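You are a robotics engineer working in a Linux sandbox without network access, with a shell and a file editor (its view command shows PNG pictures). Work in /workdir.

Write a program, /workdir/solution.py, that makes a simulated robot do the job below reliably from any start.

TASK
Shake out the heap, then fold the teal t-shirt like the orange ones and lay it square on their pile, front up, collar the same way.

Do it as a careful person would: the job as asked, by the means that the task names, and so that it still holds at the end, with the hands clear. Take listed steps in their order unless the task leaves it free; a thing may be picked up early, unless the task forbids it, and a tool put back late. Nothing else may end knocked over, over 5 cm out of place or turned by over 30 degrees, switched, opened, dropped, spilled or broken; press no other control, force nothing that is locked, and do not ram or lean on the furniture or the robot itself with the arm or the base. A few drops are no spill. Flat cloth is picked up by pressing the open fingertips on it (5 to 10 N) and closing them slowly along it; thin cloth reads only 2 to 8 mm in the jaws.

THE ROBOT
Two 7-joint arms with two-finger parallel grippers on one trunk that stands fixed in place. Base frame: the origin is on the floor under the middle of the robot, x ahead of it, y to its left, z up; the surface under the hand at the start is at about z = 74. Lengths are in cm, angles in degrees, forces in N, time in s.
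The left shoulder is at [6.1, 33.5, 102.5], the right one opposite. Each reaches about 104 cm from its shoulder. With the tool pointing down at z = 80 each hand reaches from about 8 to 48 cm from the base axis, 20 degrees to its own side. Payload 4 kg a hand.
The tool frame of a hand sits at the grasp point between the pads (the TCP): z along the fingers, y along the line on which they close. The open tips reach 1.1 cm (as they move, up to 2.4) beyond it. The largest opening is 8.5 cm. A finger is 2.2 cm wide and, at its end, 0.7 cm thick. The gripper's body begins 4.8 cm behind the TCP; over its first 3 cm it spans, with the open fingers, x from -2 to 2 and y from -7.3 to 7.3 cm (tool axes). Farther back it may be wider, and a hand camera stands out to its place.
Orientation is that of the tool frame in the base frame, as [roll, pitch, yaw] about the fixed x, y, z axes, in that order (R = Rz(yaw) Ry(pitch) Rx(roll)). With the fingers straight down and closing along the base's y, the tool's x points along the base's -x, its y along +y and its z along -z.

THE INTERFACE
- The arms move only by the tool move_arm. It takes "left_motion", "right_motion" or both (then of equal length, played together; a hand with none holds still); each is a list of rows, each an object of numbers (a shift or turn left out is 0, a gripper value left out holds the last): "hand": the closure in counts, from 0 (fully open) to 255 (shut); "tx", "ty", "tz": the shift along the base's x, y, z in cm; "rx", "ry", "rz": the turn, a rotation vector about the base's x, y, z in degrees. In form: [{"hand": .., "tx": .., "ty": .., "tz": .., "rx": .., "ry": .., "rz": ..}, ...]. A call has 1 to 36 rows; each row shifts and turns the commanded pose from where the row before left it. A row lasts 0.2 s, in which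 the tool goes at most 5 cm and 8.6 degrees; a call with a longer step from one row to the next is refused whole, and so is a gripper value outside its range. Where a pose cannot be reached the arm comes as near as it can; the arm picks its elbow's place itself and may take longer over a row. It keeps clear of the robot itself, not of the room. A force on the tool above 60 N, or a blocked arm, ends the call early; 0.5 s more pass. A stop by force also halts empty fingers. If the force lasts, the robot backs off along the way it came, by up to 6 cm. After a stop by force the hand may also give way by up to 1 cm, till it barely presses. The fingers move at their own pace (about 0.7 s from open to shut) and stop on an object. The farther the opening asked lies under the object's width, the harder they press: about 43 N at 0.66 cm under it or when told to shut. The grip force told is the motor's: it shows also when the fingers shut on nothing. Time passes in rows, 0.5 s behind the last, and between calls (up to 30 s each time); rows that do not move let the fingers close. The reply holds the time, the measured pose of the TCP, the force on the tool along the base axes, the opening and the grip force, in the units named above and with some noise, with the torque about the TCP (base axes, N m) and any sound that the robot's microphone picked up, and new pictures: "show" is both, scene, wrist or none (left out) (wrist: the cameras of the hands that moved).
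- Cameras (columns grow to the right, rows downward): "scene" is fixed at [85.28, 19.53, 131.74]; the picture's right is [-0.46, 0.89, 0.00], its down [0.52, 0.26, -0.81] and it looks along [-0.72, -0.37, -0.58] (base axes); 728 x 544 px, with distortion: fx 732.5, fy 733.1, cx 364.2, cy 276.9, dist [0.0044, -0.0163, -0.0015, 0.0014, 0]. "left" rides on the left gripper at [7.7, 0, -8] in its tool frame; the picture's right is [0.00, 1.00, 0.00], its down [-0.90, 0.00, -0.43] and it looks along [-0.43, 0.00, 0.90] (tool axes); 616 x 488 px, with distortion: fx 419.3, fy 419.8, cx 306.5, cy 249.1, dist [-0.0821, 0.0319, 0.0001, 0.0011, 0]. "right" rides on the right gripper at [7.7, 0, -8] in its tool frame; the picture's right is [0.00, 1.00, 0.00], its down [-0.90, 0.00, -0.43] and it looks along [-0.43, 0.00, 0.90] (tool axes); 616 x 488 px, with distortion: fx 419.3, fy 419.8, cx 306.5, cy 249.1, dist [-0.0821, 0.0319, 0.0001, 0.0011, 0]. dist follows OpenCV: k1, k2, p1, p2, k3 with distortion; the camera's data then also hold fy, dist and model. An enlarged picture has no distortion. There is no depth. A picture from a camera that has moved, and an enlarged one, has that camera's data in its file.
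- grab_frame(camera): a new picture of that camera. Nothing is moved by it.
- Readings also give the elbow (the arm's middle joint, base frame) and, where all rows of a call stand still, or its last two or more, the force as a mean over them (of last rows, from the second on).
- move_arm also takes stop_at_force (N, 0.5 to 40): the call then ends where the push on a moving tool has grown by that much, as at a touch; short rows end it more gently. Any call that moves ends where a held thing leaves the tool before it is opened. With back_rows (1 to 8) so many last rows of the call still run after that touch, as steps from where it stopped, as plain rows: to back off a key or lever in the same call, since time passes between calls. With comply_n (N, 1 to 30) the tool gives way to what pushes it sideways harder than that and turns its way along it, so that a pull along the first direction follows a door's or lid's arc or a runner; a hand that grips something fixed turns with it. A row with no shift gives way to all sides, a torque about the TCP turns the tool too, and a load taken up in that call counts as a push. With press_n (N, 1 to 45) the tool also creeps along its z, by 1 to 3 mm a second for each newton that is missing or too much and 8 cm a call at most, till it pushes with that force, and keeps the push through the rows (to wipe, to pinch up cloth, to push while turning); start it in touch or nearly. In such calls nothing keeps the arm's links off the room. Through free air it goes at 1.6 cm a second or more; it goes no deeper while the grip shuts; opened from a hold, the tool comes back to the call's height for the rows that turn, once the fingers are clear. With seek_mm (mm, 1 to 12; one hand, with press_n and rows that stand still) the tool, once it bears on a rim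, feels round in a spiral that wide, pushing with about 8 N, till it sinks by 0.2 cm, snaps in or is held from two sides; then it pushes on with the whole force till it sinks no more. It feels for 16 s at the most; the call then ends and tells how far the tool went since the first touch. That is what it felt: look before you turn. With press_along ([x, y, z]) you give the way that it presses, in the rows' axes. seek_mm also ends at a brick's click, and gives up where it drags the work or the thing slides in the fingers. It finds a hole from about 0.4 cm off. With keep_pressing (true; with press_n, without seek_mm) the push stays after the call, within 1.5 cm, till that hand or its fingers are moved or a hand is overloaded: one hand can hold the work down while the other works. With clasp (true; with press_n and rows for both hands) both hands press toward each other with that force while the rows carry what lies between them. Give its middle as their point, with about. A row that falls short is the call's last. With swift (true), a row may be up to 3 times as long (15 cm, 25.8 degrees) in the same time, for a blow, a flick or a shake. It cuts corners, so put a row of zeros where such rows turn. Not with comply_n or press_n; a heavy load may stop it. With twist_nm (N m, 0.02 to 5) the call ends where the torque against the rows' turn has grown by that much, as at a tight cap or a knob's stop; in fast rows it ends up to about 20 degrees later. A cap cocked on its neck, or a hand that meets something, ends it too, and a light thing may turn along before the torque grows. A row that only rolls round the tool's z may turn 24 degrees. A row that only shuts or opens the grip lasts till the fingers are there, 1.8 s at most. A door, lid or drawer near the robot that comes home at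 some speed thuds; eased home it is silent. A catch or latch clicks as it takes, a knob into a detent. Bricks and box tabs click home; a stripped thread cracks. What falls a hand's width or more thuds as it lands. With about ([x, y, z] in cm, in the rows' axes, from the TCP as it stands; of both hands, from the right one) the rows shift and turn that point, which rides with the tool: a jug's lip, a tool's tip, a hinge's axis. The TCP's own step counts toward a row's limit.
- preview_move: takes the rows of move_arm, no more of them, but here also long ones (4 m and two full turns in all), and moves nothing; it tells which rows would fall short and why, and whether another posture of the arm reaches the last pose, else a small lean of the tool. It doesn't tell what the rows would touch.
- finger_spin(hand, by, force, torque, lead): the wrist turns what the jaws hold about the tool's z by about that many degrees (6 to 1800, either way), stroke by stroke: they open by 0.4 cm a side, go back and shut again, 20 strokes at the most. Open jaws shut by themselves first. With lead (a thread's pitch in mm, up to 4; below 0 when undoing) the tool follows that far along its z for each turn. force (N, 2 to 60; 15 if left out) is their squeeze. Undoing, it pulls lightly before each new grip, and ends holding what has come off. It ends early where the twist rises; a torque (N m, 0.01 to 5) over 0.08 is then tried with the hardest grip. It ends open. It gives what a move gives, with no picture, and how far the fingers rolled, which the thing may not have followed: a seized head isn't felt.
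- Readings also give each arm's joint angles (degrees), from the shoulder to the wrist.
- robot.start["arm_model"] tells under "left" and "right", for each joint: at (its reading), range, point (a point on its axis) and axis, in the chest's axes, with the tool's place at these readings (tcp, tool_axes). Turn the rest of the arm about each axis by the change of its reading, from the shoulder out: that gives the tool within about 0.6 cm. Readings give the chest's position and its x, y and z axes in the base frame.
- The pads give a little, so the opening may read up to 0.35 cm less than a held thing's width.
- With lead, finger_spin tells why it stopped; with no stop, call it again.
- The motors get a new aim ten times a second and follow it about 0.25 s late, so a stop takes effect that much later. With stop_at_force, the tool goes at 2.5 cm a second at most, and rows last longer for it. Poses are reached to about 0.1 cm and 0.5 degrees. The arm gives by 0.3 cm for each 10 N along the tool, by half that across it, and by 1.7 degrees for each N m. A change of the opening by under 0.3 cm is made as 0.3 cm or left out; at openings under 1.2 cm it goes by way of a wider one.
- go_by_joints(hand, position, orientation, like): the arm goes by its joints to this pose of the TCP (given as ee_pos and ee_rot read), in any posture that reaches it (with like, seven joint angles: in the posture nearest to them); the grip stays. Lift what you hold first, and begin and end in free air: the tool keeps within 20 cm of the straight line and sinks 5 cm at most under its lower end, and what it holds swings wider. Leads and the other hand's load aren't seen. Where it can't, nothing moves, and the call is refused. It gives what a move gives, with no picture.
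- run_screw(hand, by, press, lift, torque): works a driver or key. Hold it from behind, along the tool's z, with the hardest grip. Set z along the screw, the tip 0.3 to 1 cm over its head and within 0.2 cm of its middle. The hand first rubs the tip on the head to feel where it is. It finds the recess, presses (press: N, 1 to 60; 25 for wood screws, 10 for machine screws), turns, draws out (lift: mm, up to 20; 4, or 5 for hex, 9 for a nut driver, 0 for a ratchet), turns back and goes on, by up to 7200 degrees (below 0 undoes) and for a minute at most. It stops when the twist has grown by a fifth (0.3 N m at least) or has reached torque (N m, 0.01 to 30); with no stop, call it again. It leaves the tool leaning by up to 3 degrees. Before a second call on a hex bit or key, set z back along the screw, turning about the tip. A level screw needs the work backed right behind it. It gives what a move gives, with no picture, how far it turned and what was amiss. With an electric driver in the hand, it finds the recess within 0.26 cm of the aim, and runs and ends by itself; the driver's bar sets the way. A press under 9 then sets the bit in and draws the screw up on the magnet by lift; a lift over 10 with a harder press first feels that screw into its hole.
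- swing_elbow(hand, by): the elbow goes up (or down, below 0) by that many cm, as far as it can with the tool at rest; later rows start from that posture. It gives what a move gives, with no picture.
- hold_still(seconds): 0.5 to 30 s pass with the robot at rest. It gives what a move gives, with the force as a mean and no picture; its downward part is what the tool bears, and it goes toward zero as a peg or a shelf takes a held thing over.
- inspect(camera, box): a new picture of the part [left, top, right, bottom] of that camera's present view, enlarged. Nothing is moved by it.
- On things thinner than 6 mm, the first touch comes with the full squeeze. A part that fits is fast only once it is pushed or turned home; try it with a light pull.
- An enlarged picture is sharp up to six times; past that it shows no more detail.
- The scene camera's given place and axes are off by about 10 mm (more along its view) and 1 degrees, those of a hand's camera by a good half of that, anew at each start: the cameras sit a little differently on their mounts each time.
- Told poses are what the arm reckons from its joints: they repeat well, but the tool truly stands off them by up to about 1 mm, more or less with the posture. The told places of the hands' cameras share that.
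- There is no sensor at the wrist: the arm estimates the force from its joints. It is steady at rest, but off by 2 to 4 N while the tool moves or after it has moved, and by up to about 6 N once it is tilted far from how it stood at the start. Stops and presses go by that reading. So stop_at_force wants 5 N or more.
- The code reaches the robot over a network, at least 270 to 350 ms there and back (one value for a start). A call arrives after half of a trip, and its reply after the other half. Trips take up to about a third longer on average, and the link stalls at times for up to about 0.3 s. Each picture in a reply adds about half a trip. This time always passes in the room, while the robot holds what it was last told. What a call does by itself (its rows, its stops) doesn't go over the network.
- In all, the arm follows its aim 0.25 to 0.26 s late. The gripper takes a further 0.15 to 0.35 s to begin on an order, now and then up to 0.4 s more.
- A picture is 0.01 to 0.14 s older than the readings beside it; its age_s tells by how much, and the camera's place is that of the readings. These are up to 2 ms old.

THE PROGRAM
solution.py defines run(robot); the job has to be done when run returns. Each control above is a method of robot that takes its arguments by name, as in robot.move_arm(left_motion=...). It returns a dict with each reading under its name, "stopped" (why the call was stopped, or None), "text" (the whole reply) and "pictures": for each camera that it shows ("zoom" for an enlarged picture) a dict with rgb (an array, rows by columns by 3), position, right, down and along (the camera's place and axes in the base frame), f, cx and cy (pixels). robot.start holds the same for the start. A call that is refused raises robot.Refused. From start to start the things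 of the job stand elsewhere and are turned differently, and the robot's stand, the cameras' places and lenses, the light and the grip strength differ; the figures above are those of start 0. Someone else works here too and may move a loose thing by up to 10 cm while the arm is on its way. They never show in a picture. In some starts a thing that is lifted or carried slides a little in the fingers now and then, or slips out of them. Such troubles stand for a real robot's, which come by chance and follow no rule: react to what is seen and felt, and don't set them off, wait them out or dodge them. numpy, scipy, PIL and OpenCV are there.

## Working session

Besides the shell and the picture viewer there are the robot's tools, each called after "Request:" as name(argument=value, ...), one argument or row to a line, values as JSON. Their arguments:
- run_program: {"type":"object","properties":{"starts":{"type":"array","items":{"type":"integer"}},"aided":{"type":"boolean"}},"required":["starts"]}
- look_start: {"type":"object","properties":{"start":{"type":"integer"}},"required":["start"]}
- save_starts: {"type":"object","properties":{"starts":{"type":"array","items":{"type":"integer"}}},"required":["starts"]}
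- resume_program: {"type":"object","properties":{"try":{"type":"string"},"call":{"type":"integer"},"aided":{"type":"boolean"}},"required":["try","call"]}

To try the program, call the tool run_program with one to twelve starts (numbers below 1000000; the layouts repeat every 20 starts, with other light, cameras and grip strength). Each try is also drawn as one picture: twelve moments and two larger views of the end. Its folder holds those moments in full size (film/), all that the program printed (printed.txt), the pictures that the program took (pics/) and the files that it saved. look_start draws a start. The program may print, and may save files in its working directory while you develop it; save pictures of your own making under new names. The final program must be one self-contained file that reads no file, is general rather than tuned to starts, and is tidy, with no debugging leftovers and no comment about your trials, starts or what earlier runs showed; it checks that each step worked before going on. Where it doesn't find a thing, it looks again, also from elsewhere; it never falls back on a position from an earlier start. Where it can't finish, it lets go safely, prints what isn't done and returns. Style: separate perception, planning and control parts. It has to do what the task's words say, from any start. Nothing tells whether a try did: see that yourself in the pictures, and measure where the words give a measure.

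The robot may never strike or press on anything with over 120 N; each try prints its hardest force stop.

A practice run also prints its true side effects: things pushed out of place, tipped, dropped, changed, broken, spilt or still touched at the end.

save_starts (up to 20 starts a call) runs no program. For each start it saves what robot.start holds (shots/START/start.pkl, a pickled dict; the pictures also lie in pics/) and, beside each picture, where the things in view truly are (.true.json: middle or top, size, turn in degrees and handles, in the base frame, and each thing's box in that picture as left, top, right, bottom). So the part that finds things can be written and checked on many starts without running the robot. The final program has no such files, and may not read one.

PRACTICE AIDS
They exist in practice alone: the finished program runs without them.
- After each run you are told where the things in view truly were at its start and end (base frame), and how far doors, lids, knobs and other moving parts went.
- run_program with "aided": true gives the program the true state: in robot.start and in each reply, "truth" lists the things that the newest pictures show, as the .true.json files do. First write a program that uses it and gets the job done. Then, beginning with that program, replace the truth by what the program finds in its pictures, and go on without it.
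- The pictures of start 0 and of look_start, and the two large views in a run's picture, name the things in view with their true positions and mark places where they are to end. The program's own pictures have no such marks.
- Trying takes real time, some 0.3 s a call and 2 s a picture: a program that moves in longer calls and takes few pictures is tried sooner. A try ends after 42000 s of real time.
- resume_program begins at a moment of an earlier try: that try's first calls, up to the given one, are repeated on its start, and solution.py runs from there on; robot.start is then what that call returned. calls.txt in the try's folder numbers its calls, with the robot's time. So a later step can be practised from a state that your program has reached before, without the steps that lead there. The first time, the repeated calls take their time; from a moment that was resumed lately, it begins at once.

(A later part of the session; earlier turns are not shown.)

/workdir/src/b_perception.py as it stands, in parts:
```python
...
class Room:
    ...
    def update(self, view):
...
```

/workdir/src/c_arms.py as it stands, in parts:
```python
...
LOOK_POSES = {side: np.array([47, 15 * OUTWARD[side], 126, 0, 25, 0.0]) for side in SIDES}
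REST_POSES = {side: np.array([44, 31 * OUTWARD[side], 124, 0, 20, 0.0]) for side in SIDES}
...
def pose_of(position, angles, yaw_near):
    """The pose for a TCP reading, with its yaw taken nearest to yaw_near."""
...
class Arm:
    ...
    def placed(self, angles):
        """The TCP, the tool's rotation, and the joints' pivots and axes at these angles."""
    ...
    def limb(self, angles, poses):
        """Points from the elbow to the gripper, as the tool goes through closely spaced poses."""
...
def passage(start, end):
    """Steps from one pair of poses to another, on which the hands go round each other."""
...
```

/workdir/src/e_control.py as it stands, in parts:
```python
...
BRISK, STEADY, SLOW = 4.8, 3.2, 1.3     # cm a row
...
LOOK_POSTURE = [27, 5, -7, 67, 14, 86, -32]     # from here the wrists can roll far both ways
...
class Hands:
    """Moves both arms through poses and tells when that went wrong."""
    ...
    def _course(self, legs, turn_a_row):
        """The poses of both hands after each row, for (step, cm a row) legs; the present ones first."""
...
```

```bash
cd /workdir && sed -n 1110,1523p solution.py
```

```text
# ----------------------------------------------------------------------------
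# Control
# ----------------------------------------------------------------------------

BRISK, STEADY, SLOW = 4.8, 3.2, 1.3     # cm a row
ROWS_A_CALL = 36
PINCH_FORCE = 8.0
EMPTY_JAWS = 0.08
LOOK_POSTURE = [27, 5, -7, 67, 14, 86, -32]     # from here the wrists can roll far both ways


class Interrupted(Exception):
    """A move was stopped or fell short."""


class Missed(Interrupted):
    """A pinch caught nothing, or the cloth slipped out of it."""


def closure(opening):
    return round(255 * (1 - opening / FULLY_OPEN))


class Hands:
    """Moves both arms through poses and tells when that went wrong."""

    def __init__(self, robot):
        self.robot, self.state = robot, robot.start
        self.yaws = {side: 0.0 for side in SIDES}
        self.arms = {side: Arm(robot.start, side) for side in SIDES}

    def poses(self):
        return {side: pose_of(self.state[side + "_ee_pos"], self.state[side + "_ee_rot"], self.yaws[side])
                for side in SIDES}

    def take_posture(self, poses):
        """Go by the joints to poses, with the arms that are far from the looking posture and can."""
        for side, pose in poses.items():
            if np.abs(np.array(self.state[side + "_joint angles"]) - LOOK_POSTURE).max() > 7:
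                angles = rotation_of(pose).as_euler("xyz", degrees=True).tolist()
                with suppress(self.robot.Refused):
                    self.state = self.robot.go_by_joints(hand=side, position=pose[:3].tolist(), orientation=angles,
                                                         like=LOOK_POSTURE)
                    self.yaws[side] = pose[3]

    def _course(self, legs, turn_a_row):
        """The poses of both hands after each row, for (step, cm a row) legs; the present ones first."""
        course = [self.poses()]
        for step, pace in legs:
            start, end = course[-1], {**course[-1], **step}
            changes = np.array([end[side] - start[side] for side in SIDES])
            rows = max(1, np.linalg.norm(changes[:, :3], axis=1).max() / pace,
                       np.linalg.norm(changes[:, 3:], axis=1).max() / turn_a_row)
            for share in np.linspace(0, 1, int(np.ceil(rows)) + 1)[1:]:
                course.append({side: start[side] + share * change for side, change in zip(SIDES, changes)})
        return course

    @staticmethod
    def _rows(course, side):
        rows = []
        for start, end in zip(course, course[1:]):
            turn = (rotation_of(end[side]) * rotation_of(start[side]).inv()).as_rotvec(degrees=True)
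            shift = (end[side] - start[side])[:3]
            rows.append(dict(zip(("tx", "ty", "tz", "rx", "ry", "rz"), map(float, [*shift, *turn]))))
        return rows

    def _play(self, rows, **options):
        self.state = self.robot.move_arm(**{side + "_motion": motion for side, motion in rows.items()}, **options)
        if reason := self.state["stopped"]:
            raise Missed(reason) if "left the tool" in reason else Interrupted(reason)

    def _grip(self, sides, opening):
        self._play({side: [{"hand": closure(opening)}] for side in sides})

    def move(self, legs, opening=None, **options):
        """Go through (step, cm a row) legs, setting the jaws on the way, and check the arrival."""
        course = self._course(legs, 8.0)
        sides = [side for side in SIDES if any(side in step for step, _ in legs)]
        while len(course) > 1:
            part, course = course[:ROWS_A_CALL + 1], course[ROWS_A_CALL:]
            rows = {side: self._rows(part, side) for side in sides}
            if opening is not None:
                rows = {side: [dict(row, hand=closure(opening)) for row in motion] for side, motion in rows.items()}
            self.yaws = {side: (part[0][side][3] + part[-1][side][3]) / 2 for side in SIDES}
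            self._play(rows, **(options if len(course) < 2 else {}))
            self.yaws = {side: part[-1][side][3] for side in SIDES}
            if max(distance(self.poses()[side][:3], part[-1][side][:3]) for side in sides) > 2.5:
                raise Interrupted("a hand fell short")

    def pictures_from(self, poses):
        """Open the hands, go to poses and take the hand cameras' pictures at rest."""
        self.move([(step, BRISK) for step in [*passage(self.poses(), poses), poses]], FULLY_OPEN, show="wrist")
        return {side: self.state["pictures"][side] for side in poses}

    def can_do(self, plan, wall):
        """Whether the arms keep clear through a plan and back, and the robot's own preview lets them through."""
        course = self._course([(step, BRISK) for step in plan.route], 8.0)
        limbs = [self.arms[side].limb(self.state[side + "_joint angles"], [step[side] for step in course])
                 for side in SIDES]
        if not arms_keep_clear(*limbs, wall):
            return False
        course = self._course([(step, 100.0) for step in plan.route], 100.0)
        for part in (course, course[:-2]):
            try:
                reply = self.robot.preview_move(**{side + "_motion": self._rows(part, side) for side in SIDES})
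                return "fall short" not in reply["text"]
            except self.robot.Refused:
                continue
        return False

    def _holding(self, side):
        return EMPTY_JAWS < self.state[side + "_gripper_width"] < RELEASE_OPENING - 0.5

    def _touch_down(self, sides, depth):
        rows = [{"tz": -0.5}] * round(depth / 0.5 - 0.6)
        self.state = self.robot.move_arm(**{side + "_motion": rows for side in sides}, stop_at_force=PINCH_FORCE)

    def _pinch(self, plan):
        handling = plan.handling
        legs = [(step, BRISK) for step in plan.approach] + [(plan.above(handling.thickness + 0.3), SLOW)]
        self.move(legs, handling.opening)
        if handling.thickness > 1.0:
            self._touch_down(plan.poses, handling.thickness)
        self._play({side: [{}, {}, {"hand": 255}] for side in plan.poses}, press_n=PINCH_FORCE)
        if not all(map(self._holding, plan.poses)):
            raise Missed("a pinch caught nothing")
        if max(self.state[side + "_gripper_width"] for side in plan.poses) < handling.all_layers:
            raise Missed("the pinches caught only the top layer")

    def _carry(self, steps):
        low = [min(pose[2] for pose in step.values()) < TABLE_Z + 12 for step in steps]
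        self.move([(step, STEADY if slow else BRISK) for step, slow in zip(steps, low)])

    def _shake(self, sides):
        self._play({side: [{"tz": -12}, {"tz": 12}] * 2 + [{}] for side in sides}, swift=True)

    def perform(self, plan):
        """Pinch, carry and let go as planned."""
        hanging = plan.handling.hanging
        self._pinch(plan)
        if hanging:
            self._carry(plan.steps(1, hanging + 1))
        if plan.handling.shake:
            self._shake(plan.poses)
        self._carry(plan.steps(hanging + 1, -2))
        self._grip(plan.poses, RELEASE_OPENING)
        self.move(list(zip(plan.steps(-2), (SLOW, BRISK))))

    def pat(self, side, pose, depth):
        """Press the fingertips lightly down from a pose and lift them again."""
        above = {side: pose + [0, 0, 6, 0, 0, 0]}
        with suppress(Interrupted):
            self.move([(above, BRISK), ({side: pose}, SLOW)], RELEASE_OPENING)
            self._touch_down([side], depth)
            self.move([(above, STEADY)])

    def put_back(self, plan):
        """After a mishap: bring cloth that is held in the air over the place that it came from."""
        lifted = [side for side, pose in self.poses().items() if self._holding(side) and pose[2] > TABLE_Z + 14]
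        if lifted:
            with suppress(Interrupted):
                self.move([(step, STEADY) for step in passage(self.poses(), plan.above(13))])

    def let_go(self):
        """Open the jaws and rise clear of everything on the table."""
        for _ in range(3):
            with suppress(Interrupted):
                self._grip(SIDES, RELEASE_OPENING + 1.5)
                risen = {side: pose + [0, 0, max(0.0, TABLE_Z + 20 - pose[2]), 0, 0, 0]
                         for side, pose in self.poses().items()}
                return self.move([(risen, STEADY)])


# ----------------------------------------------------------------------------
# The job
# ----------------------------------------------------------------------------

MOST_HANDLINGS = 60
MOST_LAYS = 5
MOST_CREASING = 0.022   # spread of the log brightness over a smooth packet
PUFFED_HEIGHT = 4.2     # of the packet before it is patted
FIRST_VIEW = (47, 23, 122, 0, 25, 0)
CALIBRATION_VIEWS = [(48, 20, 106, -55, 6, -8), (52, 18, 108, 50, 0, 0), (48, 20, 116, -20, 38, -14)]
OTHER_VIEWS = [(42, 16, 120, 0, 12, 0), (48, 30, 122, 0, 25, 0), (58, 20, 118, 0, 35, 0)]


class GiveUp(Exception):
    """The job can't be finished."""


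def both_hands(view):
    """The left hand's pose and its mirror image for the right hand."""
    return {side: np.array(view, float) * [1, sign, 1, sign, 1, sign] for side, sign in OUTWARD.items()}


class Job:
    """Looks, chooses the next handling, has it done and looks again."""

    def __init__(self, robot):
        self.hands = Hands(robot)
        self.shots = [(side, robot.start["pictures"][side]) for side in SIDES]
        self.mounts = dict.fromkeys(SIDES, np.zeros(6))
        self.room = Room()
        self.view = self.cloth = self.pile = None
        self.handlings = 0
        self.released = []
        self.shirt_angle = self.folded_flank = 0
        self.most_creasing = MOST_CREASING

    # Looking

    def overhead(self, poses):
        try:
            pictures = self.hands.pictures_from(poses)
        except Interrupted:
            self.hands.let_go()
            self.hands.take_posture(LOOK_POSES)
            pictures = self.hands.pictures_from(poses)
        view = Overhead(remounted(picture, self.mounts[side]) for side, picture in pictures.items())
        self.room.update(view)
        return view

    def search(self, find, what):
        """Find something in the present view, or else from other places."""
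        if self.view is None:
            self.view = self.overhead(LOOK_POSES)
            self.hands.take_posture(LOOK_POSES)
        others = iter(OTHER_VIEWS)
        while (found := find(self.view)) is None:
            other = next(others, None)
            if other is None:
                raise GiveUp(f"{what} is nowhere to be seen")
            self.view = self.overhead(both_hands(other))
        return found

    def look(self, height):
        self.cloth = self.search(lambda view: find_cloth(view, height), "the teal shirt")

    def view_of_pile(self, height=117):
        place = self.search(lambda view: self.room.things.get("orange"), "the orange pile").frame.origin
        return self.overhead({"left": np.array([max(place[0] - 3.5, 41), place[1], height, 0, 25, 0])})

    def look_at_pile(self):
        for height in (117, 121, 114):
            self.pile = find_pile(self.view_of_pile(height))
            if self.pile:
                return
        raise GiveUp("the top of the orange pile can't be made out")

    def prepare(self):
        """Calibrate the cameras and survey the table."""
        self.hands.take_posture(both_hands(FIRST_VIEW))
        for views in (CALIBRATION_VIEWS, OTHER_VIEWS):
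            for poses in [*map(both_hands, views), LOOK_POSES]:
                self.shots += self.hands.pictures_from(poses).items()
            mounts = calibrate_mounts(self.shots)
            if mounts:
                self.mounts = mounts
                break
        self.room.table_edge = self.search(find_table_edge, "the table's edge")
        self.view_of_pile()

    # Acting

    def plans(self, handlings):
        """The plans for the handlings that the arms can follow, in the handlings' order."""
        for handling in handlings:
            for plan in islice(plans_for(handling, self.room), 6):
                if self.hands.can_do(plan, self.room.wall):
                    yield plan

    def carry_out(self, plan):
        self.handlings += 1
        self.view, self.released = None, plan.handling.tracks[:, -3, :2]
        try:
            self.hands.perform(plan)
        except Interrupted as trouble:
            print(f"{plan.handling.name}: {trouble}")
            self.hands.put_back(plan)
            self.hands.let_go()
            raise

    def step(self, options, height):
        """Look and do one of the options that the look gives; whether one was done.

        After a miss the next pinch goes a little deeper in the cloth, after a stop another plan is taken.
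        """
        misses = stops = 0
        while misses + stops < 3:
            self.look(height)
            plans = self.plans(handling.deeper(0.6 * misses) for handling in options())
            plan = next(islice(plans, stops, None), None)
            if plan is None:
                return False
            try:
                self.carry_out(plan)
                return True
            except Missed:
                misses += 1
            except Interrupted:
                stops += 1
        return False

    # The options at each step; there are none unless the step before has worked

    def hangs(self):
        tips = find_tips(self.cloth, self.released)
        yield from hang_and_trail(self.room, tips, 0.7 if self.cloth.area > 550 else 3.0)
        middle = [(self.cloth.innermost, angle) for angle in (90, 45, 0, -45)]
        yield from hang_and_trail(self.room, middle, PILE_HEIGHT + 5, onto=("orange", "warm"))

    def stretches(self):
        ends = find_ends(self.cloth)
        return stretch_and_lay(self.room, ends) if distance(ends[0][0], ends[1][0]) > 30 else []

    def face_up(self):
        return find_print(self.view, self.cloth, 0.4) is not None

    def open_lays(self):
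        """The end that hung free last time is held now. A turn too far for one go is made in two."""
        fit, flip = ShirtFit.best(self.cloth), self.face_up()
        top, hem = fit.top_hold(), fit.hem_hold()
        place, aside = folding_place(self.room), turning_place(self.room)
        hem_was_held = hem and distance(hem.edges[:, None], self.released).min(axis=1).max() < 8
        ways = [(top, place, flip), (hem, place, flip)][::1 if hem_was_held else -1]
        ways += [(hold, aside, over) for over in (flip, not flip) for hold in (top, hem)]
        return (lay_open(*way) for way in ways if way[0])

    def flank_folds(self, fit, flank):
        edges = fit.flank_edges(flank)
        if fit.body_is_flat and edges is not None:
            for inset in (0.0, 1.5, 3.0, 4.5):
                yield fold_flank(fit.frame, edges, flank, inset)

    def first_flank_folds(self):
        fit = ShirtFit.best(self.cloth)
        self.shirt_angle = fit.frame.angle
        for self.folded_flank in FLANKS:
            yield from self.flank_folds(fit, self.folded_flank)

    def second_flank_folds(self):
        fit = ShirtFit.best(self.cloth, self.folded_flank)
        edge = side_edge(self.cloth, fit.frame, self.folded_flank)
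        off = edge - np.interp(STATIONS, [CUFF[0], SEAM_END[0]], CREASES)
        if off.max() < 2.2 and off[:6].min() > -2.0 and off.min() > -2.8:
            yield from self.flank_folds(fit, -self.folded_flank)

    def half_folds(self):
        strip = Strip.of(self.cloth, self.shirt_angle)
        self.shirt_angle = strip.frame.angle
        return fold_in_half(self.cloth, strip) if strip.is_even else []

    def carries(self):
        packet = Box.around(self.cloth.outline, FOLDED_HEIGHT).headed(self.shirt_angle + 180)
        if np.abs(packet.size + [2 * BEND, 0] - FOLDED_SIZE).max() < 2.2 and self.cloth.area > 0.82 * packet.size.prod():
            self.look_at_pile()
            yield from carry_to_pile(self.cloth, packet, self.pile)

    # The steps in their order

    def ready_to_fold(self, lays):
        self.look(0.4)
        fit = ShirtFit.best(self.cloth)
        placed = abs(fit.frame.angle) < 35 and not self.face_up()
        return placed and fit.body_is_flat and fit.sleeve_reach() > (18.0 if lays < 3 else 16.5)

    def spread(self):
        """Shake the shirt out and lay it open; whether it then lies face down, ready to be folded."""
        if self.step(self.hangs, 1.0):
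            self.step(self.stretches, 0.8)
        for lays in range(1, MOST_LAYS + 1):
            if not self.step(self.open_lays, 0.4):
                return False
            if self.ready_to_fold(lays):
                return True
        return False

    def fold(self):
        return (self.step(self.first_flank_folds, 0.4) and self.step(self.second_flank_folds, 0.5)
                and self.step(self.half_folds, 0.7))

    def stack(self):
        """Lay the packet on the pile and pat it flat; whether it then lies there as it should.

        Shadows can look like creases, so more creasing is let through each time.
        """
        if not (self.step(self.carries, 1.2) and lies_neatly_on(self.pile, self.view_of_pile())):
            return False
        pose = reaching("left", waypoint(self.pile.frame.origin, self.pile.height + PUFFED_HEIGHT, 0), False)
        if pose is not None:
            self.hands.pat("left", pose, PUFFED_HEIGHT - 1.0)
        neat = lies_neatly_on(self.pile, self.view_of_pile(), self.most_creasing)
        self.most_creasing *= 1.3
        return neat

    def do(self):
        self.prepare()
        while self.handlings < MOST_HANDLINGS:
            before = self.handlings
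            if self.spread() and self.fold() and self.stack():
                return
            if self.handlings == before:
                raise GiveUp("no part of the shirt can be reached")
        raise GiveUp("after many attempts the shirt doesn't lie neatly folded on the pile")


def run(robot):
    job = Job(robot)
    try:
        job.do()
    except (GiveUp, Interrupted, robot.Refused) as reason:
        job.hands.let_go()
        print(f"Not done: {reason}")
```

```bash
cd /workdir && sed -n 805,828p solution.py; cat dev/allflow.sh; cat dev/flow.py; cat dev/t_elbow.py; cat dev/mock.py
```

```text
    tracks: np.ndarray
    opening: float
    thickness: float = 0.4      # of the cloth at the pinch, at most
    all_layers: float = 0.0     # what shut jaws read at least if no layer is left behind
    twist: float = 10.0         # by which a hand may turn less than its track
    hanging: int = 0            # the waypoint at which the cloth is to hang free for a moment
    shake: bool = False
    onto: tuple = ()            # things that the cloth lies on or is to be laid on

    def deeper(self, depth):
        """The same with the pinches so much farther inside the cloth."""
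        tracks = self.tracks.copy()
        tracks[:, :2, :2] -= depth * direction(tracks[:, 0, 3]).T[:, None]
        return replace(self, tracks=tracks)


@dataclass
class Plan:
    """A handling with a hand and its poses chosen for each track."""
    handling: Handling
    poses: dict

    def steps(self, start, stop=None):
        return [{side: poses[index] for side, poses in self.poses.items()}
#!/bin/bash
# usage: allflow.sh "variants"
for s in $(seq 0 19); do for v in $1; do echo "$s $v"; done; done | OMP_NUM_THREADS=1 xargs -P 2 -L 1 sh -c 'python /workdir/dev/flow.py $0 $1 2>&1 | grep "SUMMARY\|SHORT\|Error\|Not done\|too long" | cut -c1-170 | awk "/SHORT/{n++; if(n>1) next} {print}"'
"""Runs solution.py against the kinematic mock with a scripted cloth. usage: flow.py start variant [why]"""
import sys, os, glob, json
s=int(sys.argv[1]); V=int(sys.argv[2]); os.makedirs(f'/tmp/flow_start{s}',exist_ok=True); os.chdir(f'/tmp/flow_start{s}')
exec(open('/workdir/dev/mock.py').read()); exec(compile(open('/workdir/solution.py').read(),'/workdir/solution.py','exec')); exec(open('/workdir/dev/layouts.py').read())
room,l=room_of(s); TEAL=(50,130,120); SUN=(235,200,60); rng=np.random.default_rng(s*10+V)
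def disc(c,r=2.3): return c+r*np.array([direction(a) for a in range(0,360,30)])
S=dict(polys=[l['heap']+np.array([[10,0],[4,8],[-3,11],[-10,1],[-4,-9],[3,-11]])],sun=None,z=74.5,face=V%2,flanks=[])
def render(pic,m):
    P=[(l['board'].to_world(rectangle(29,22.5)),74.9,(200,160,110)),(l['pile'].to_world(rectangle(22.9,18.9)),78.5,(200,110,50)),(disc(l['pile'].to_world([-5,0])),78.6,SUN)]
    P+=[(p,S['z'],TEAL) for p in S['polys']]+([(disc(S['sun']),S['z'],SUN)] if S['sun'] is not None else [])
    return render_polys(pic,P)
calibrate_mounts=lambda shots:dict.fromkeys(SIDES,np.zeros(6)); find_table_edge=lambda v:room.table_edge; find_tub=lambda v:room.things['tub']
def through(a,b,A,B):
    fr=Frame(np.zeros(2),heading(B-A)-heading(np.array(b)-a)); return Frame((A+B)/2-fr.to_world((np.array(a)+b)/2),fr.angle)
_p=Hands.perform
def perf(self,plan):
    n0=len(self.robot.log); _p(self,plan); lg=np.array(self.robot.log[n0:]); h=plan.handling; e=h.tracks[:,-3,:2]; S['sun']=None
    if h.name=='shake out': S['polys']=[Frame(e[0],heading(h.tracks[0,3,:2]-e[0])).to_world([[-2,0],[25,7],[49,0],[25,-7]])]
    elif h.name=='stretch':
        e=e[np.argsort(e[:,1])]; f=1 if V%4<2 else -1; A,B=(e[0],e[1]) if f==-1 else (e[1],e[0])
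        fr=through([10.5,-24.7*f],[44,16.*f],A,B); Q=SHIRT_OUTLINE*[1,f]; S['polys']=[fr.to_world(np.array([*Q[:9],*Q[12:]]))]; S['fr']=fr
        if S['face'] and V>=4: S['sun']=fr.to_world([15,0])
    elif h.name=='lay open':
        way=unit(h.tracks[0,-3,:2]-h.tracks[0,-5,:2]); loc=S['fr'].to_local(h.tracks[:,0,:2]); hem=loc[0,0]>22
        t=np.sign(leftward(way if hem else -way)@(e[0]-e[1])); S['face']^=int(t!=np.sign(loc[0,1]))
        sp=loc*[1,t*np.sign(loc[0,1])]+[-1.7 if hem else 1.7,0]; fr=through(sp[0],sp[1],e[0],e[1])
        fr=S['fr']=Frame(fr.origin+rng.uniform(-1,1,2),fr.angle+rng.uniform(-3,3)); S['polys']=[fr.to_world(SHIRT_OUTLINE)]; S['flanks']=[]
        if S['face']: S['sun']=fr.to_world([15,0])
    elif h.name=='fold a flank':
        f=int(np.sign(S['fr'].to_local(h.tracks[0,0,:2])[1])); S['flanks'].append(f)
        fr=S['fr']=Frame(S['fr'].origin+S['fr'].axes[1]*f*0.7,S['fr'].angle); S['polys']=[fr.to_world(folded_outline(S['flanks']))]
    elif h.name=='fold in half': S['polys']=[S['fr'].to_world(rectangle(22.5,19)+[11,0])]
    else: S['polys']=[l['pile'].to_world(rectangle(22.5,19))]; S['sun']=l['pile'].to_world([-5,0]); S['z']=80
    NAMES.append(h.name.split()[-1]+(f"@{S['fr'].angle:.0f}" if h.name=='lay open' else '')+(f" W{lg[:,0].min()-room.wall:.0f}" if lg[:,0].min()-room.wall<6 else '')+(f" A{lg[:,1].min():.0f}" if lg[:,1].min()<13 else ''))
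NAMES=[]
Hands.perform=perf
def pv(self,left_motion=None,right_motion=None):
    assert len(left_motion)==len(right_motion)<=36
    for m in (left_motion,right_motion):
        d=sum(np.linalg.norm([r[k] for k in ('tx','ty','tz')]) for r in m); t=sum(np.linalg.norm([r[k] for k in ('rx','ry','rz')]) for r in m)
        if d>400 or t>720: print('   preview too long',round(d),round(t)); raise self.Refused()
    return {'text':'every row is in reach'}
Mock.preview_move=pv
exec(open("/workdir/dev/why.py").read())
if len(sys.argv)>3:
    _pf=plans_for
    def plans_for(h,r):
        o=list(_pf(h,r))
        if not o: print("  WHY",h.name); why(h,r)
        return o
MOST_HANDLINGS=10
MK=Mock(s,render); run(MK); np.save(f'/tmp/mocklog_{s}_{V}.npy',np.array(MK.log)); print('SUMMARY',s,V,NAMES)
exec(open('/workdir/dev/lib2.py').read())
D=np.vstack([np.load(f) for f in glob.glob('/tmp/mocklog_*.npy')]); tcp,f,x=D[:,2:5],D[:,5:8],D[:,8:11]
P=np.array([pose_of(t,Rotation.from_matrix(np.column_stack([xx,np.cross(ff,xx),ff])).as_euler('xyz',degrees=True),0) for t,ff,xx in zip(tcp,f,x)])
b=np.array([heading(p[:3]-SHOULDERS['right']) for p in P]); roll=-wrap(P[:,3]-b)
pred=outer_elbow('right',P,roll)
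for lo in range(-50,-30,2):
    k=(pred>=lo)&(pred<lo+2)
    if k.any(): print('pred',lo,k.sum(),'actual pct',np.percentile(D[k,0],[0,5,50,95]).round(1))
for i in np.argsort(D[:,0])[:200:12]: print(D[i,0].round(1),pred[i].round(1),P[i].round(),roll[i].round())
"""Kinematic stand-in for the robot: catches program errors and unreachable rows; pictures come from a fixed top view."""
import sys, os, pickle, numpy as np, cv2
from scipy.spatial.transform import Rotation as Rot
exec(open('/workdir/dev/kin.py').read())
class Mock:
    class Refused(Exception): pass
    def __init__(s, start, render=None):
        s.start = pickle.load(open(f'/workdir/shots/{start}/start.pkl', 'rb')); s.render = render
        s.A = {a: KArm(s.start, a) for a in ('left', 'right')}; s.q = {a: s.A[a].q0.copy() for a in s.A}
        s.cmd = {a: s.A[a].fk(s.q[a])[:2] for a in s.A}; s.hand = {a: 0 for a in s.A}; s.t = 0; s.truth = []; s.log = []
    def reply(s, show=()):
        r = {'stopped': None, 'text': '', 'time': round(s.t, 1), 'pictures': {}, 'truth': s.truth}
        for a in s.A:
            p, R, pts, _ = s.A[a].fk(s.q[a])
            r.update({a+'_ee_pos': p.round(2).tolist(), a+'_ee_rot': Rot.from_matrix(R).as_euler('xyz', degrees=True).round(1).tolist(), a+'_contact_force': [0, 0, 0], a+'_gripper_width': round(max(0.5, 8.5*(1-s.hand[a]/255)), 2), a+'_grasp_force': 20, a+'_joint angles': s.q[a].round().tolist(), a+'_elbow': pts[3].tolist()})
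            if a in show:
                pic = dict(s.start['pictures'][a]); pic.update(position=p+R@[7.7, 0, -8], right=R@[0, 1, 0], down=R@[-0.903, 0, -0.43], along=R@[-0.43, 0, 0.903])
                pic['rgb'] = s.render(pic, s); r['pictures'][a] = pic
        if 'scene' in show: r['pictures']['scene'] = s.start['pictures']['scene']
        return r
    def move_arm(s, left_motion=None, right_motion=None, show=None, swift=False, **kw):
        m = {a: r for a, r in (('left', left_motion), ('right', right_motion)) if r}
        assert len({len(r) for r in m.values()}) == 1 and all(len(r) <= 36 for r in m.values())
        import json; json.dumps([m, kw])
        log = {a: [s.A[a].fk(s.q[a])] * len(next(iter(m.values()))) for a in s.A}
        for a, rows in m.items():
            worst = 0; log[a] = []
            for row in rows:
                d = np.array([row.get(k, 0) for k in ('tx', 'ty', 'tz')], float); v = np.array([row.get(k, 0) for k in ('rx', 'ry', 'rz')], float); k = 3 if swift else 1
                assert np.linalg.norm(d) <= 5*k and np.linalg.norm(v) <= 8.6*k, row
                s.hand[a] = row.get('hand', s.hand[a]); assert 0 <= s.hand[a] <= 255
                s.cmd[a] = (s.cmd[a][0]+d, Rot.from_rotvec(v, degrees=True).as_matrix()@s.cmd[a][1])
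                s.q[a], e = s.A[a].ik(*s.cmd[a], s.q[a], margin=0); worst = max(worst, e); log[a].append(s.A[a].fk(s.q[a]))
            if worst > 0.3: print('!!! SHORT', a, round(worst, 1), s.cmd[a][0].round(), s.q[a].round())
        for l, r in zip(log['left'], log['right']):
            fore = [np.linspace(k[2][3], k[2][5], 8) for k in (l, r)]; whole = [np.vstack([f, np.linspace(k[2][5], k[0] - 14 * k[1][:, 2], 5)]) for f, k in zip(fore, (l, r))]
            s.log.append((r[2][3][1], min(np.linalg.norm(fore[i][:, None] - whole[1 - i], axis=-1).min() for i in (0, 1)), *r[0], *r[1][:, 2], *r[1][:, 0]))
        s.t += 0.2*len(rows)+0.9
        return s.reply({'both': ['scene', *m], 'wrist': list(m), 'scene': ['scene']}.get(show, []))
    def go_by_joints(s, hand, position, orientation, like=None):
        s.cmd[hand] = (np.array(position), Rot.from_euler('xyz', orientation, degrees=True).as_matrix())
        s.q[hand], e = s.A[hand].ik(*s.cmd[hand], like if like is not None else s.q[hand]); assert e < 0.3
        return s.reply()
    def hold_still(s, seconds): s.t += seconds; return s.reply()
    def grab_frame(s, camera): return s.reply([camera])
def render_polys(pic, polys):
    img = np.full((488, 616, 3), 160, np.uint8)
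    for poly, z, col in polys:
        d = np.c_[poly, np.full(len(poly), z)] - pic['position']; c = np.c_[d@pic['right'], d@pic['down'], d@pic['along']]
        if (c[:, 2] < 1).any(): continue
        uv = cv2.projectPoints(c, np.zeros(3), np.zeros(3), np.array([[pic['f'], 0, pic['cx']], [0, pic['fy'], pic['cy']], [0, 0, 1]]), pic['dist'])[0]
        cv2.fillPoly(img, [np.clip(uv.reshape(-1, 2), -5000, 5000).astype(np.int32)], col)
    return img
```

```bash
cd /workdir && ls runs | tail -30; ls runs/032_start2003 runs/034*; cat dev/x1.py; cat dev/xb.sh; cat dev/build.sh; cat dev/finals.py
```

```text
024_start101
024_start109
024_start115
024_start116
024_start117
024_start118
024_start119
028_start118
029_start118
030_start118
031_start201
031_start202
031_start203
031_start204
031_start205
031_start207
031_start213
031_start218
032_start2000
032_start2001
032_start2002
032_start2003
032_start2004
032_start2005
032_start2006
032_start2007
032_start2008
032_start2009
033_start2003
034_start2003
runs/032_start2003:
calls.txt
film.png
printed.txt
solution.py

runs/034_start2003:
calls.txt
film
film.png
look01.pkl
pics
printed.txt
solution.py
def experiment(robot):
    s = robot.start
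    print({k: v for k, v in s.items() if k not in ("pictures", "arm_model", "text", "truth")})
    pics = {}
    for cam in ("left", "right", "scene"):
        r = robot.grab_frame(camera=cam); pics[cam] = r["pictures"][cam]; print(cam, r.get("truth"))
    pickle.dump(dict(pictures=[pics["left"]], all=pics, truth=r.get("truth"), plan=None, state={k: v for k, v in s.items() if k != "pictures"}), open("look01.pkl", "wb"))
#!/bin/bash
cd /workdir; cat src/[a-y]_*.py dev/tail.py dev/xbase.py $1 > solution.py; echo '
def run(robot):
    try: experiment(robot)
    finally: print(" " * 3000)' >> solution.py; python -m py_compile solution.py
#!/bin/bash
# usage: build.sh [dev]
cd /workdir
if [ "$1" = dev ]; then cat src/[a-y]_*.py dev/tail.py dev/variant.py > solution.py; else cat src/[a-y]_*.py > solution.py; fi
python -m py_compile solution.py && wc -l solution.py
"""usage: finals.py RUN starts...   last left-wrist picture of each try, cropped round the pile"""
import sys,glob,cv2,numpy as np,re
ims=[]
for s in sys.argv[2:]:
    fs=sorted(glob.glob(f'/workdir/runs/{sys.argv[1]}_start{s}/pics/*_left.png'),key=lambda f:int(f.split('/')[-1].split('_')[0]))
    im=cv2.imread(fs[-1])[150:440,160:450]
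    ims.append(cv2.putText(cv2.resize(im,None,fx=1.5,fy=1.5,interpolation=cv2.INTER_CUBIC),s,(3,18),0,0.7,(0,0,255),2))
while len(ims)%4: ims.append(ims[0]*0)
cv2.imwrite('/workdir/dev/v.png',np.vstack([np.hstack(ims[i:i+4]) for i in range(0,len(ims),4)]))
```

```bash
cd /workdir && cat runs/034_start2003/printed.txt | cut -c1-2500; cat runs/033_start2003/printed.txt | cut -c1-2500; ls runs/034_start2003/pics runs/034_start2003/film; cat runs/032_start2003/printed.txt; sed -n 130,146p runs/032_start2003/calls.txt | cut -c1-400; cat dev/kin.py; cat dev/layouts.py
```

```text
{'stopped': 'stopped in row 3 (right hand): the arm was blocked; the commanded pose is now the measured one', 'time': 441.1, 'left_ee_pos': [44.13, 30.96, 124.0], 'left_ee_rot': [179.9, -19.7, -0.1], 'left_contact_force': [0.7, 0.7, 0.0], 'left_mean force': [0.42, -0.44, 0.72], 'left_torque': [-0.06, 0.36, -0.07], 'left_gripper_width': 3.68, 'left_grasp_force': 0.1, 'left_joint angles': [19.2, -3.8, 13.5, 77.6, 2.7, 86.5, -5.1], 'left_elbow': [3.7, 34.39, 144.51], 'right_ee_pos': [43.87, -33.04, 77.29], 'right_ee_rot': [177.7, -20.2, 46.4], 'right_contact_force': [1.1, 2.5, 2.9], 'right_mean force': [-0.91, -0.94, 2.59], 'right_torque': [-0.13, -0.07, 0.0], 'right_gripper_width': 0.16, 'right_grasp_force': 43.5, 'right_joint angles': [-33.5, 38.5, -27.0, 132.8, -23.7, -0.6, 83.3], 'right_elbow': [27.31, -47.8, 135.59], "right joints allow a turn about the tool's z of": [360.0, -290.0], 'the right upper arm leant on something, up to 61 N': '', 'chest position': [0.03, 0.11, 102.46], 'chest axes': [[1.0, 0.0001, -0.0002], [-0.0001, 1.0, -0.0011], [0.0002, 0.0011, 1.0]], 'hardest press of base, trunk or arm so far': '60 N', 'stops so far': 1, 'stopped in row 3 (right hand)': 'the arm was blocked; the commanded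 pose is now the measured one'}
left [{'name': 'teal t-shirt', 'centre': [34.8, -17.0, 74.9], 'corners': [[23.8, 3.1, 74.3], [27.9, -32.5, 74.9], [45.1, -33.5, 74.1], [46.5, 1.0, 74.3]], 'top_z': 78.4, 'own_corners': [[30.5, 2.7, 78.4], [45.4, 1.2, 74.2], [43.9, -33.5, 74.0], [48.4, -22.5, 74.9]], 'lies_open': 0.51, 'neck': [31.6, -29.7, 74.5]}, {'name': 'laundry tub', 'centre': [66.2, -37.6, 78.2], 'size': [20.0, 32.0, 8.5], 'yaw': -68.0, 'tilt': 0, 'foot_top_z': [74.0, 82.5]}]
right [{'name': 'teal t-shirt', 'centre': [34.8, -17.0, 74.9], 'corners': [[23.8, 3.1, 74.3], [27.9, -32.5, 74.9], [45.1, -33.4, 74.2], [46.5, 1.0, 74.3]], 'top_z': 78.4, 'own_corners': [[30.5, 2.7, 78.4], [45.4, 1.2, 74.2], [43.9, -33.4, 74.0], [48.4, -22.5, 75.0]], 'lies_open': 0.51, 'neck': [31.6, -29.7, 74.5]}, {'name': 'laundry tub', 'centre': [66.2, -37.6, 78.2], 'size': [20.0, 32.0, 8.5], 'yaw': -68.0, 'tilt': 0, 'foot_top_z': [74.0, 82.5]}]
scene [{'name': 'teal t-shirt', 'centre': [34.8, -17.0, 74.9], 'corners': [[23.8, 3.1, 74.3], [27.9, -32.5, 74.9], [45.1, -33.4, 74.1], [46.5, 1.0, 74.3]], 'top_z': 78.4, 'own_corners': [[30.5, 2.7, 78.4], [45.4, 1.2, 74.2], [43.9, -33.4, 74.0], [48.4, -22.5, 75.0]], 'lies_open': 0.51, 'neck': [31.6, -29.7, 74.5]}, {'name': 'laundry tub', 'centre': [66.2, -37.6, 78.2], 'size': [20.0, 32.0, 8.5], 'yaw': -68.0, 'tilt': 0, 'foot_top_z': [74.0, 82.5]}]
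                                                                                                                                                                                                                                                                                                                                                                                                                                                                                                                                                                                                                                                                                                                                                                                                                                                                                                                                                                                                                                                                                                                                                                                                                                                                                                                                                                                                                                                                                                                                                                                                                                                                                                                                                                                                                                                                                                                                                                                                                                                                                                                                                                                                                                                                                                                                                                                                                                                                                                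                                                                                                    
{'stopped': None, 'time': 362.2, 'left_ee_pos': [41.01, 30.84, 117.01], 'left_ee_rot': [-179.7, -25.0, -0.2], 'left_contact_force': [0.3, -0.6, -0.8], 'left_torque': [0.0, 0.2, 0.13], 'left_gripper_width': 8.48, 'left_grasp_force': 0.1, 'left_joint angles': [15.7, -13.2, 7.2, 100.2, 5.7, 68.2, -9.1], 'left_elbow': [-2.98, 36.1, 143.49], 'right_ee_pos': [47.02, -14.98, 125.94], 'right_ee_rot': [180.0, -24.9, -0.1], 'right_contact_force': [0.2, -0.9, 0.2], 'right_torque': [0.37, -0.11, 0.02], 'right_gripper_width': 8.52, 'right_grasp_force': 0.0, 'right_joint angles': [31.3, 4.6, -1.5, 67.6, 13.3, 86.5, -31.1], 'right_elbow': [9.19, -31.7, 144.41], "left joints allow a turn about the tool's z of": [250.0, -180.0], "right joints allow a turn about the tool's z of": [140.0, -210.0], 'chest position': [-0.03, -0.0, 102.47], 'chest axes': [[1.0, 0.0, 0.0], [0.0, 1.0, 0.0], [0.0, 0.0, 1.0]]}
left [{'name': 'teal t-shirt', 'centre': [40.0, 31.0, 80.3], 'corners': [[29.8, 22.5, 80.6], [49.0, 20.2, 79.7], [51.0, 39.7, 80.0], [30.8, 39.7, 80.2]], 'top_z': 82.3, 'own_corners': [[49.5, 34.2, 79.8], [48.8, 26.4, 80.1], [44.5, 30.9, 79.6], [41.8, 36.1, 80.1]], 'lies_open': 0.28, 'neck': [51.2, 29.8, 79.2]}, {'name': 'folded orange t-shirt', 'centre': [41.2, 30.6, 78.0], 'size': [18.9, 22.9, 2.1], 'yaw': -93.0, 'tilt': 0, 'foot_top_z': [77.0, 79.0]}, {'name': 'folded orange t-shirt', 'centre': [41.8, 31.2, 75.9], 'size': [18.9, 22.9, 2.1], 'yaw': -96.0, 'tilt': 0, 'foot_top_z': [74.9, 77.0]}, {'name': 'laundry board', 'centre': [41.8, 31.0, 74.4], 'size': [22.5, 29.0, 0.9], 'yaw': -95.0, 'tilt': 0, 'foot_top_z': [74.0, 74.9]}]
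right [{'name': 'teal t-shirt', 'centre': [40.0, 31.0, 80.3], 'corners': [[29.8, 22.5, 80.6], [49.0, 20.2, 79.7], [51.0, 39.7, 80.0], [30.8, 39.7, 80.2]], 'top_z': 82.3, 'own_corners': [[49.5, 34.2, 79.8], [48.8, 26.4, 80.1], [44.5, 30.9, 79.6], [41.8, 36.1, 80.1]], 'lies_open': 0.28, 'neck': [51.2, 29.8, 79.2]}, {'name': 'folded orange t-shirt', 'centre': [41.2, 30.6, 78.0], 'size': [18.9, 22.9, 2.1], 'yaw': -93.0, 'tilt': 0, 'foot_top_z': [77.0, 79.0]}, {'name': 'folded orange t-shirt', 'centre': [41.8, 31.2, 75.9], 'size': [18.9, 22.9, 2.1], 'yaw': -96.0, 'tilt': 0, 'foot_top_z': [74.9, 77.0]}, {'name': 'laundry board', 'centre': [41.8, 31.0, 74.4], 'size': [22.5, 29.0, 0.9], 'yaw': -95.0, 'tilt': 0, 'foot_top_z': [74.0, 74.9]}]
scene [{'name': 'teal t-shirt', 'centre': [40.0, 31.0, 80.3], 'corners': [[29.8, 22.5, 80.6], [49.0, 20.2, 79.7], [51.0, 39.7, 80.0], [30.8, 39.7, 80.2]], 'top_z': 82.3, 'own_corners': [[49.5, 34.2, 79.8], [48.8, 26.4, 80.1], [44.5, 30.9, 79.6], [41.8, 36.1, 80.1]], 'lies_open': 0.28, 'neck': [51.2, 29.8, 79.2]}, {'name': 'folded orange t-shirt', 'centre': [41.2, 30.6, 78.0], 'size': [18.9, 22.9, 2.1], 'yaw': -93.0, 'tilt': 0, 'foot_top_z': [77.0, 79.0]}, {'name': 'folded orange t-shirt', 'centre': [41.8, 31.2, 75.9], 'size': [18.9, 22.9, 2.1], 'yaw': -96.0, 'tilt': 0, 'foot_top_z': [74.9, 77.0]}, {'name': 'laundry board', 'centre': [41.8, 31.0, 74.4], 'size': [22.5, 29.0, 0.9], 'yaw': -95.0, 'tilt': 0, 'foot_top_z': [74.0, 74.9]}]
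                                                                                                                                                                                                                                                                                                                                                                                                                                                                                                                                                                                                                                                                                                                                                                                                                                                                                                                                                                                                                                                                                                                                                                                                                                                                                                                                                                                                                                                                                                                                                                                                                                                                                                                                                                                                                                                                                                                                                                                                                                                                                                                                                                                                                                                                                                                                                                                                                                                                                                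                                                                                                    
runs/034_start2003/film:
00_360s.png
01_360s.png
02_379s.png
03_379s.png
04_404s.png
05_404s.png
06_428s.png
07_428s.png
08_443s.png
09_443s.png
10_444s.png
11_444s.png

runs/034_start2003/pics:
182_left.json
182_left.png
183_right.json
183_right.png
184_scene.json
184_scene.png
shake out: stopped in row 3 (right hand): the arm was blocked; the commanded pose is now the measured one
130 403.9 s move_arm
131 410.1 s move_arm
132 413.7 s move_arm
133 417.4 s move_arm
134 421.6 s move_arm
135 423.2 s move_arm
136 425.1 s move_arm
137 428.1 s move_arm
138 430.6 s go_by_joints
139 431.5 s preview_move
140 437.2 s move_arm
141 441.1 s move_arm
142 445.2 s move_arm
143 448.0 s move_arm
144 450.9 s move_arm
145 453.6 s go_by_joints
146 454.1 s preview_move
class KArm:
    def __init__(s, start, side):
        m = start["arm_model"][side]
        C = np.array(start["chest axes"], float).T; c = np.array(start["chest position"], float)
        s.q0 = np.array(m["at"]); s.lim = np.array(m["range"])
        s.pt = np.array(m["point"]) @ C.T + c; s.ax = np.array(m["axis"]) @ C.T
        s.ax /= np.linalg.norm(s.ax, axis=1)[:, None]
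        s.tcp = C @ np.array(m["tcp"]) + c
        s.R0 = Rot.from_matrix(C @ np.array(m["tool_axes"]).T).as_matrix()
    def fk(s, q):
        steps = Rot.from_rotvec(s.ax * np.radians(q - s.q0)[:, None]).as_matrix()
        R = np.eye(3); t = np.zeros(3); pts = np.zeros((7, 3)); axs = np.zeros((7, 3))
        for i in range(7):
            pts[i] = R @ s.pt[i] + t; axs[i] = R @ s.ax[i]
            R = R @ steps[i]; t = pts[i] - R @ s.pt[i]
        return R @ s.tcp + t, R @ s.R0, pts, axs
    def ik(s, p, R, q, pref=None, it=60, margin=2):
        q = np.array(q, float); lo = s.lim[:, 0] + margin; hi = s.lim[:, 1] - margin
        for k in range(it):
            P, Q, pts, axs = s.fk(q)
            e = np.r_[p - P, 30 * Rot.from_matrix(R @ Q.T).as_rotvec()]
            err = np.linalg.norm(e)
            if err < 0.05 and (pref is None or k > 20): break
            J = np.vstack([np.cross(axs, P - pts).T, 30 * axs.T])
            w = np.ones(7)
            for _ in range(3):
                Jw = J * w
                Ji = Jw.T @ np.linalg.inv(Jw @ Jw.T + 4 * np.eye(6))
                dq = np.degrees(Ji @ e)
                if pref is not None and k < 20: dq += 0.2 * w * ((np.eye(7) - Ji @ Jw) @ (w * (pref - q)))
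                dq *= min(1, 15 / (np.abs(dq).max() + 1e-9))
                bad = ((q + dq > hi) & (q >= hi - 1e-6)) | ((q + dq < lo) & (q <= lo + 1e-6))
                if not bad.any(): break
                w[bad] = 0
            q = np.clip(q + dq, lo, hi)
        return q, err
def layout(s):
    T={}
    for f in glob.glob(f'/workdir/shots/{s}/pics/000_*.true.json'):
        j=json.load(open(f)); j=j if isinstance(j,list) else j.get('things',j)
        for t in j: T[(t['name'],t['centre'][1]>0)]=t
    g=lambda n,side: (lambda t: None if t is None else Frame(np.array(t['centre'][:2]),wrap(t['yaw']+90)))(T.get((n,side)))
    heap=[t for (n,_),t in T.items() if 'teal' in n][0]['centre']
    return dict(tub=g('laundry tub',False),board=g('laundry board',True),pile=g('folded orange t-shirt',True),heap=np.array(heap[:2]))
EDGE={0:24,1:19,2:29,3:24,4:24,5:19,6:19,7:19,8:24,9:19,10:19,11:19}
def room_of(s):
    l=layout(s); e=EDGE.get(s, 19 if l['heap'][0]<46.5 else 24 if l['heap'][0]<51.5 else 29)
    r=Room(); r.table_edge=e-0.3; r.things={'tub':Box(l['tub'],TUB_SIZE,8.5),'warm':Box(l['board'],np.array([29,22.5]),0.9),'orange':Box(l['pile'],np.array([24,20.3]),4.8)}
    return r,l
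def patch(*polys): return Patch.largest(painted(*polys),10)
def folded_outline(flanks,w=9.45):
    P=SHIRT_OUTLINE.copy(); Q=resample(P,0.3)[0]
    for f in flanks: Q[:,1]=f*np.minimum(f*Q[:,1],w)
    return Q
```

```bash
cd /workdir && cat dev/lib2.py | head -40; cat > dev/t_wall.py <<'EOF'
exec(open('/workdir/dev/lib2.py').read())
st=pickle.load(open('/workdir/shots/3/start.pkl','rb'))
class R: start=st
H=Hands(R)
st2=dict(st); 
st2.update({'right_ee_pos':[47.02,-14.98,125.94],'right_ee_rot':[180,-25,0],'right_joint angles':[31.3,4.6,-1.5,67.6,13.3,86.5,-31.1],'left_ee_pos':[47,15,126],'left_ee_rot':[180,-25,0]})
H.state=st2
p=pose_of([43.87,-33.04,77.29],[177.7,-20.2,46.4],0); print(p)
ab={'right':p+[0,0,13,0,0,0]}
route=[LOOK_POSES,*passage(LOOK_POSES,{**REST_POSES,**ab}),{**REST_POSES,'right':p}]
course=H._course([(s,BRISK) for s in route],8.0)
for q in ([31.3,4.6,-1.5,67.6,13.3,86.5,-31.1],LOOK_POSTURE):
    L=H.arms['right'].limb(q,[s['right'] for s in course])
    print(L[:,0].round(1)[::2], L[-1,0], L[-1,7])
print(H.arms['right'].placed(np.array([-33.5,38.5,-27,132.8,-23.7,-0.6,83.3]))[2].round(1))
EOF
python dev/t_wall.py
```

```text
import glob, json, pickle, time, re, sys
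for _f in sorted(glob.glob('/workdir/src/[a-y]_*.py')): exec(compile(open(_f).read(),_f,'exec'))
def L(f): return pickle.load(open(f,'rb'))
def natsort(fs): return sorted(fs,key=lambda f:[int(x) if x.isdigit() else x for x in re.split(r'(\d+)',f)])
def px(p,k=1): return (int(round(k*(p[1]-MAP_ORIGIN[1])/CELL)),int(round(k*(p[0]-MAP_ORIGIN[0])/CELL)))
def grid(ims,cols,name='/workdir/dev/v.png'):
    ims=list(ims)
    while len(ims)%cols: ims.append(np.zeros_like(ims[0]))
    cv2.imwrite(name,np.vstack([np.hstack(ims[i:i+cols]) for i in range(0,len(ims),cols)])[:,:,::-1])
def rgbview(view,h=0.4):
    seen=view.seen(h).astype(np.float32); ims=[cv2.remap(p['rgb'],*m,cv2.INTER_LINEAR) for p,m in zip(view.pictures,view._maps[h])]
    return (sum(i*s[...,None] for i,s in zip(ims,seen))/np.maximum(seen.sum(0),1)[...,None]).astype(np.uint8)
def poly(im,P,col,k=1,closed=True): cv2.polylines(im,[np.array([px(p,k) for p in P],np.int32)],closed,col,1)
def crop(im,x0=17,x1=82,y0=-32,y1=32,k=1):
    a,b=px((x0,y0),k),px((x1,y1),k); return im[a[1]:b[1],a[0]:b[0]].copy()
def label(im,t,y=13): cv2.putText(im,str(t),(3,y),0,0.45,(255,0,0),1); return im
[ 43.87       -33.04        77.29        45.99025432  15.62329653
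  13.00082946]
[[  9.1 -31.7 144.4]
 [  7.1 -33.  144.5]
 [  4.9 -34.1 144.5]
 [  4.6 -34.1 144.5]
 [  6.8 -33.3 144.5]
 [ 12.2 -32.8 144.1]
 [ 20.1 -34.4 142.1]
 [ 28.1 -41.1 137.4]] [ 28.10813144 -41.1006111  137.35099254] [ 35.7265868  -39.89683367 106.8698185 ]
[[  9.3 -32.  144.4]
 [  7.2 -33.1 144.5]
 [  4.9 -33.9 144.5]
 [  4.6 -33.9 144.5]
 [  6.8 -33.4 144.5]
 [ 12.1 -33.3 144.1]
 [ 19.8 -35.4 142.2]
 [ 27.6 -43.2 137.1]] [ 27.55429118 -43.2131728  137.14220961] [ 35.70534901 -39.89303818 106.95726912]
[[  6.  -33.   89.6]
 [  5.7 -33.4 102.5]
 [ 16.3 -41.2 118.9]
 [ 27.3 -47.8 135.6]
 [ 32.8 -42.5 116.2]
 [ 35.6 -40.  106.3]
 [ 40.  -36.3  90.6]]
```

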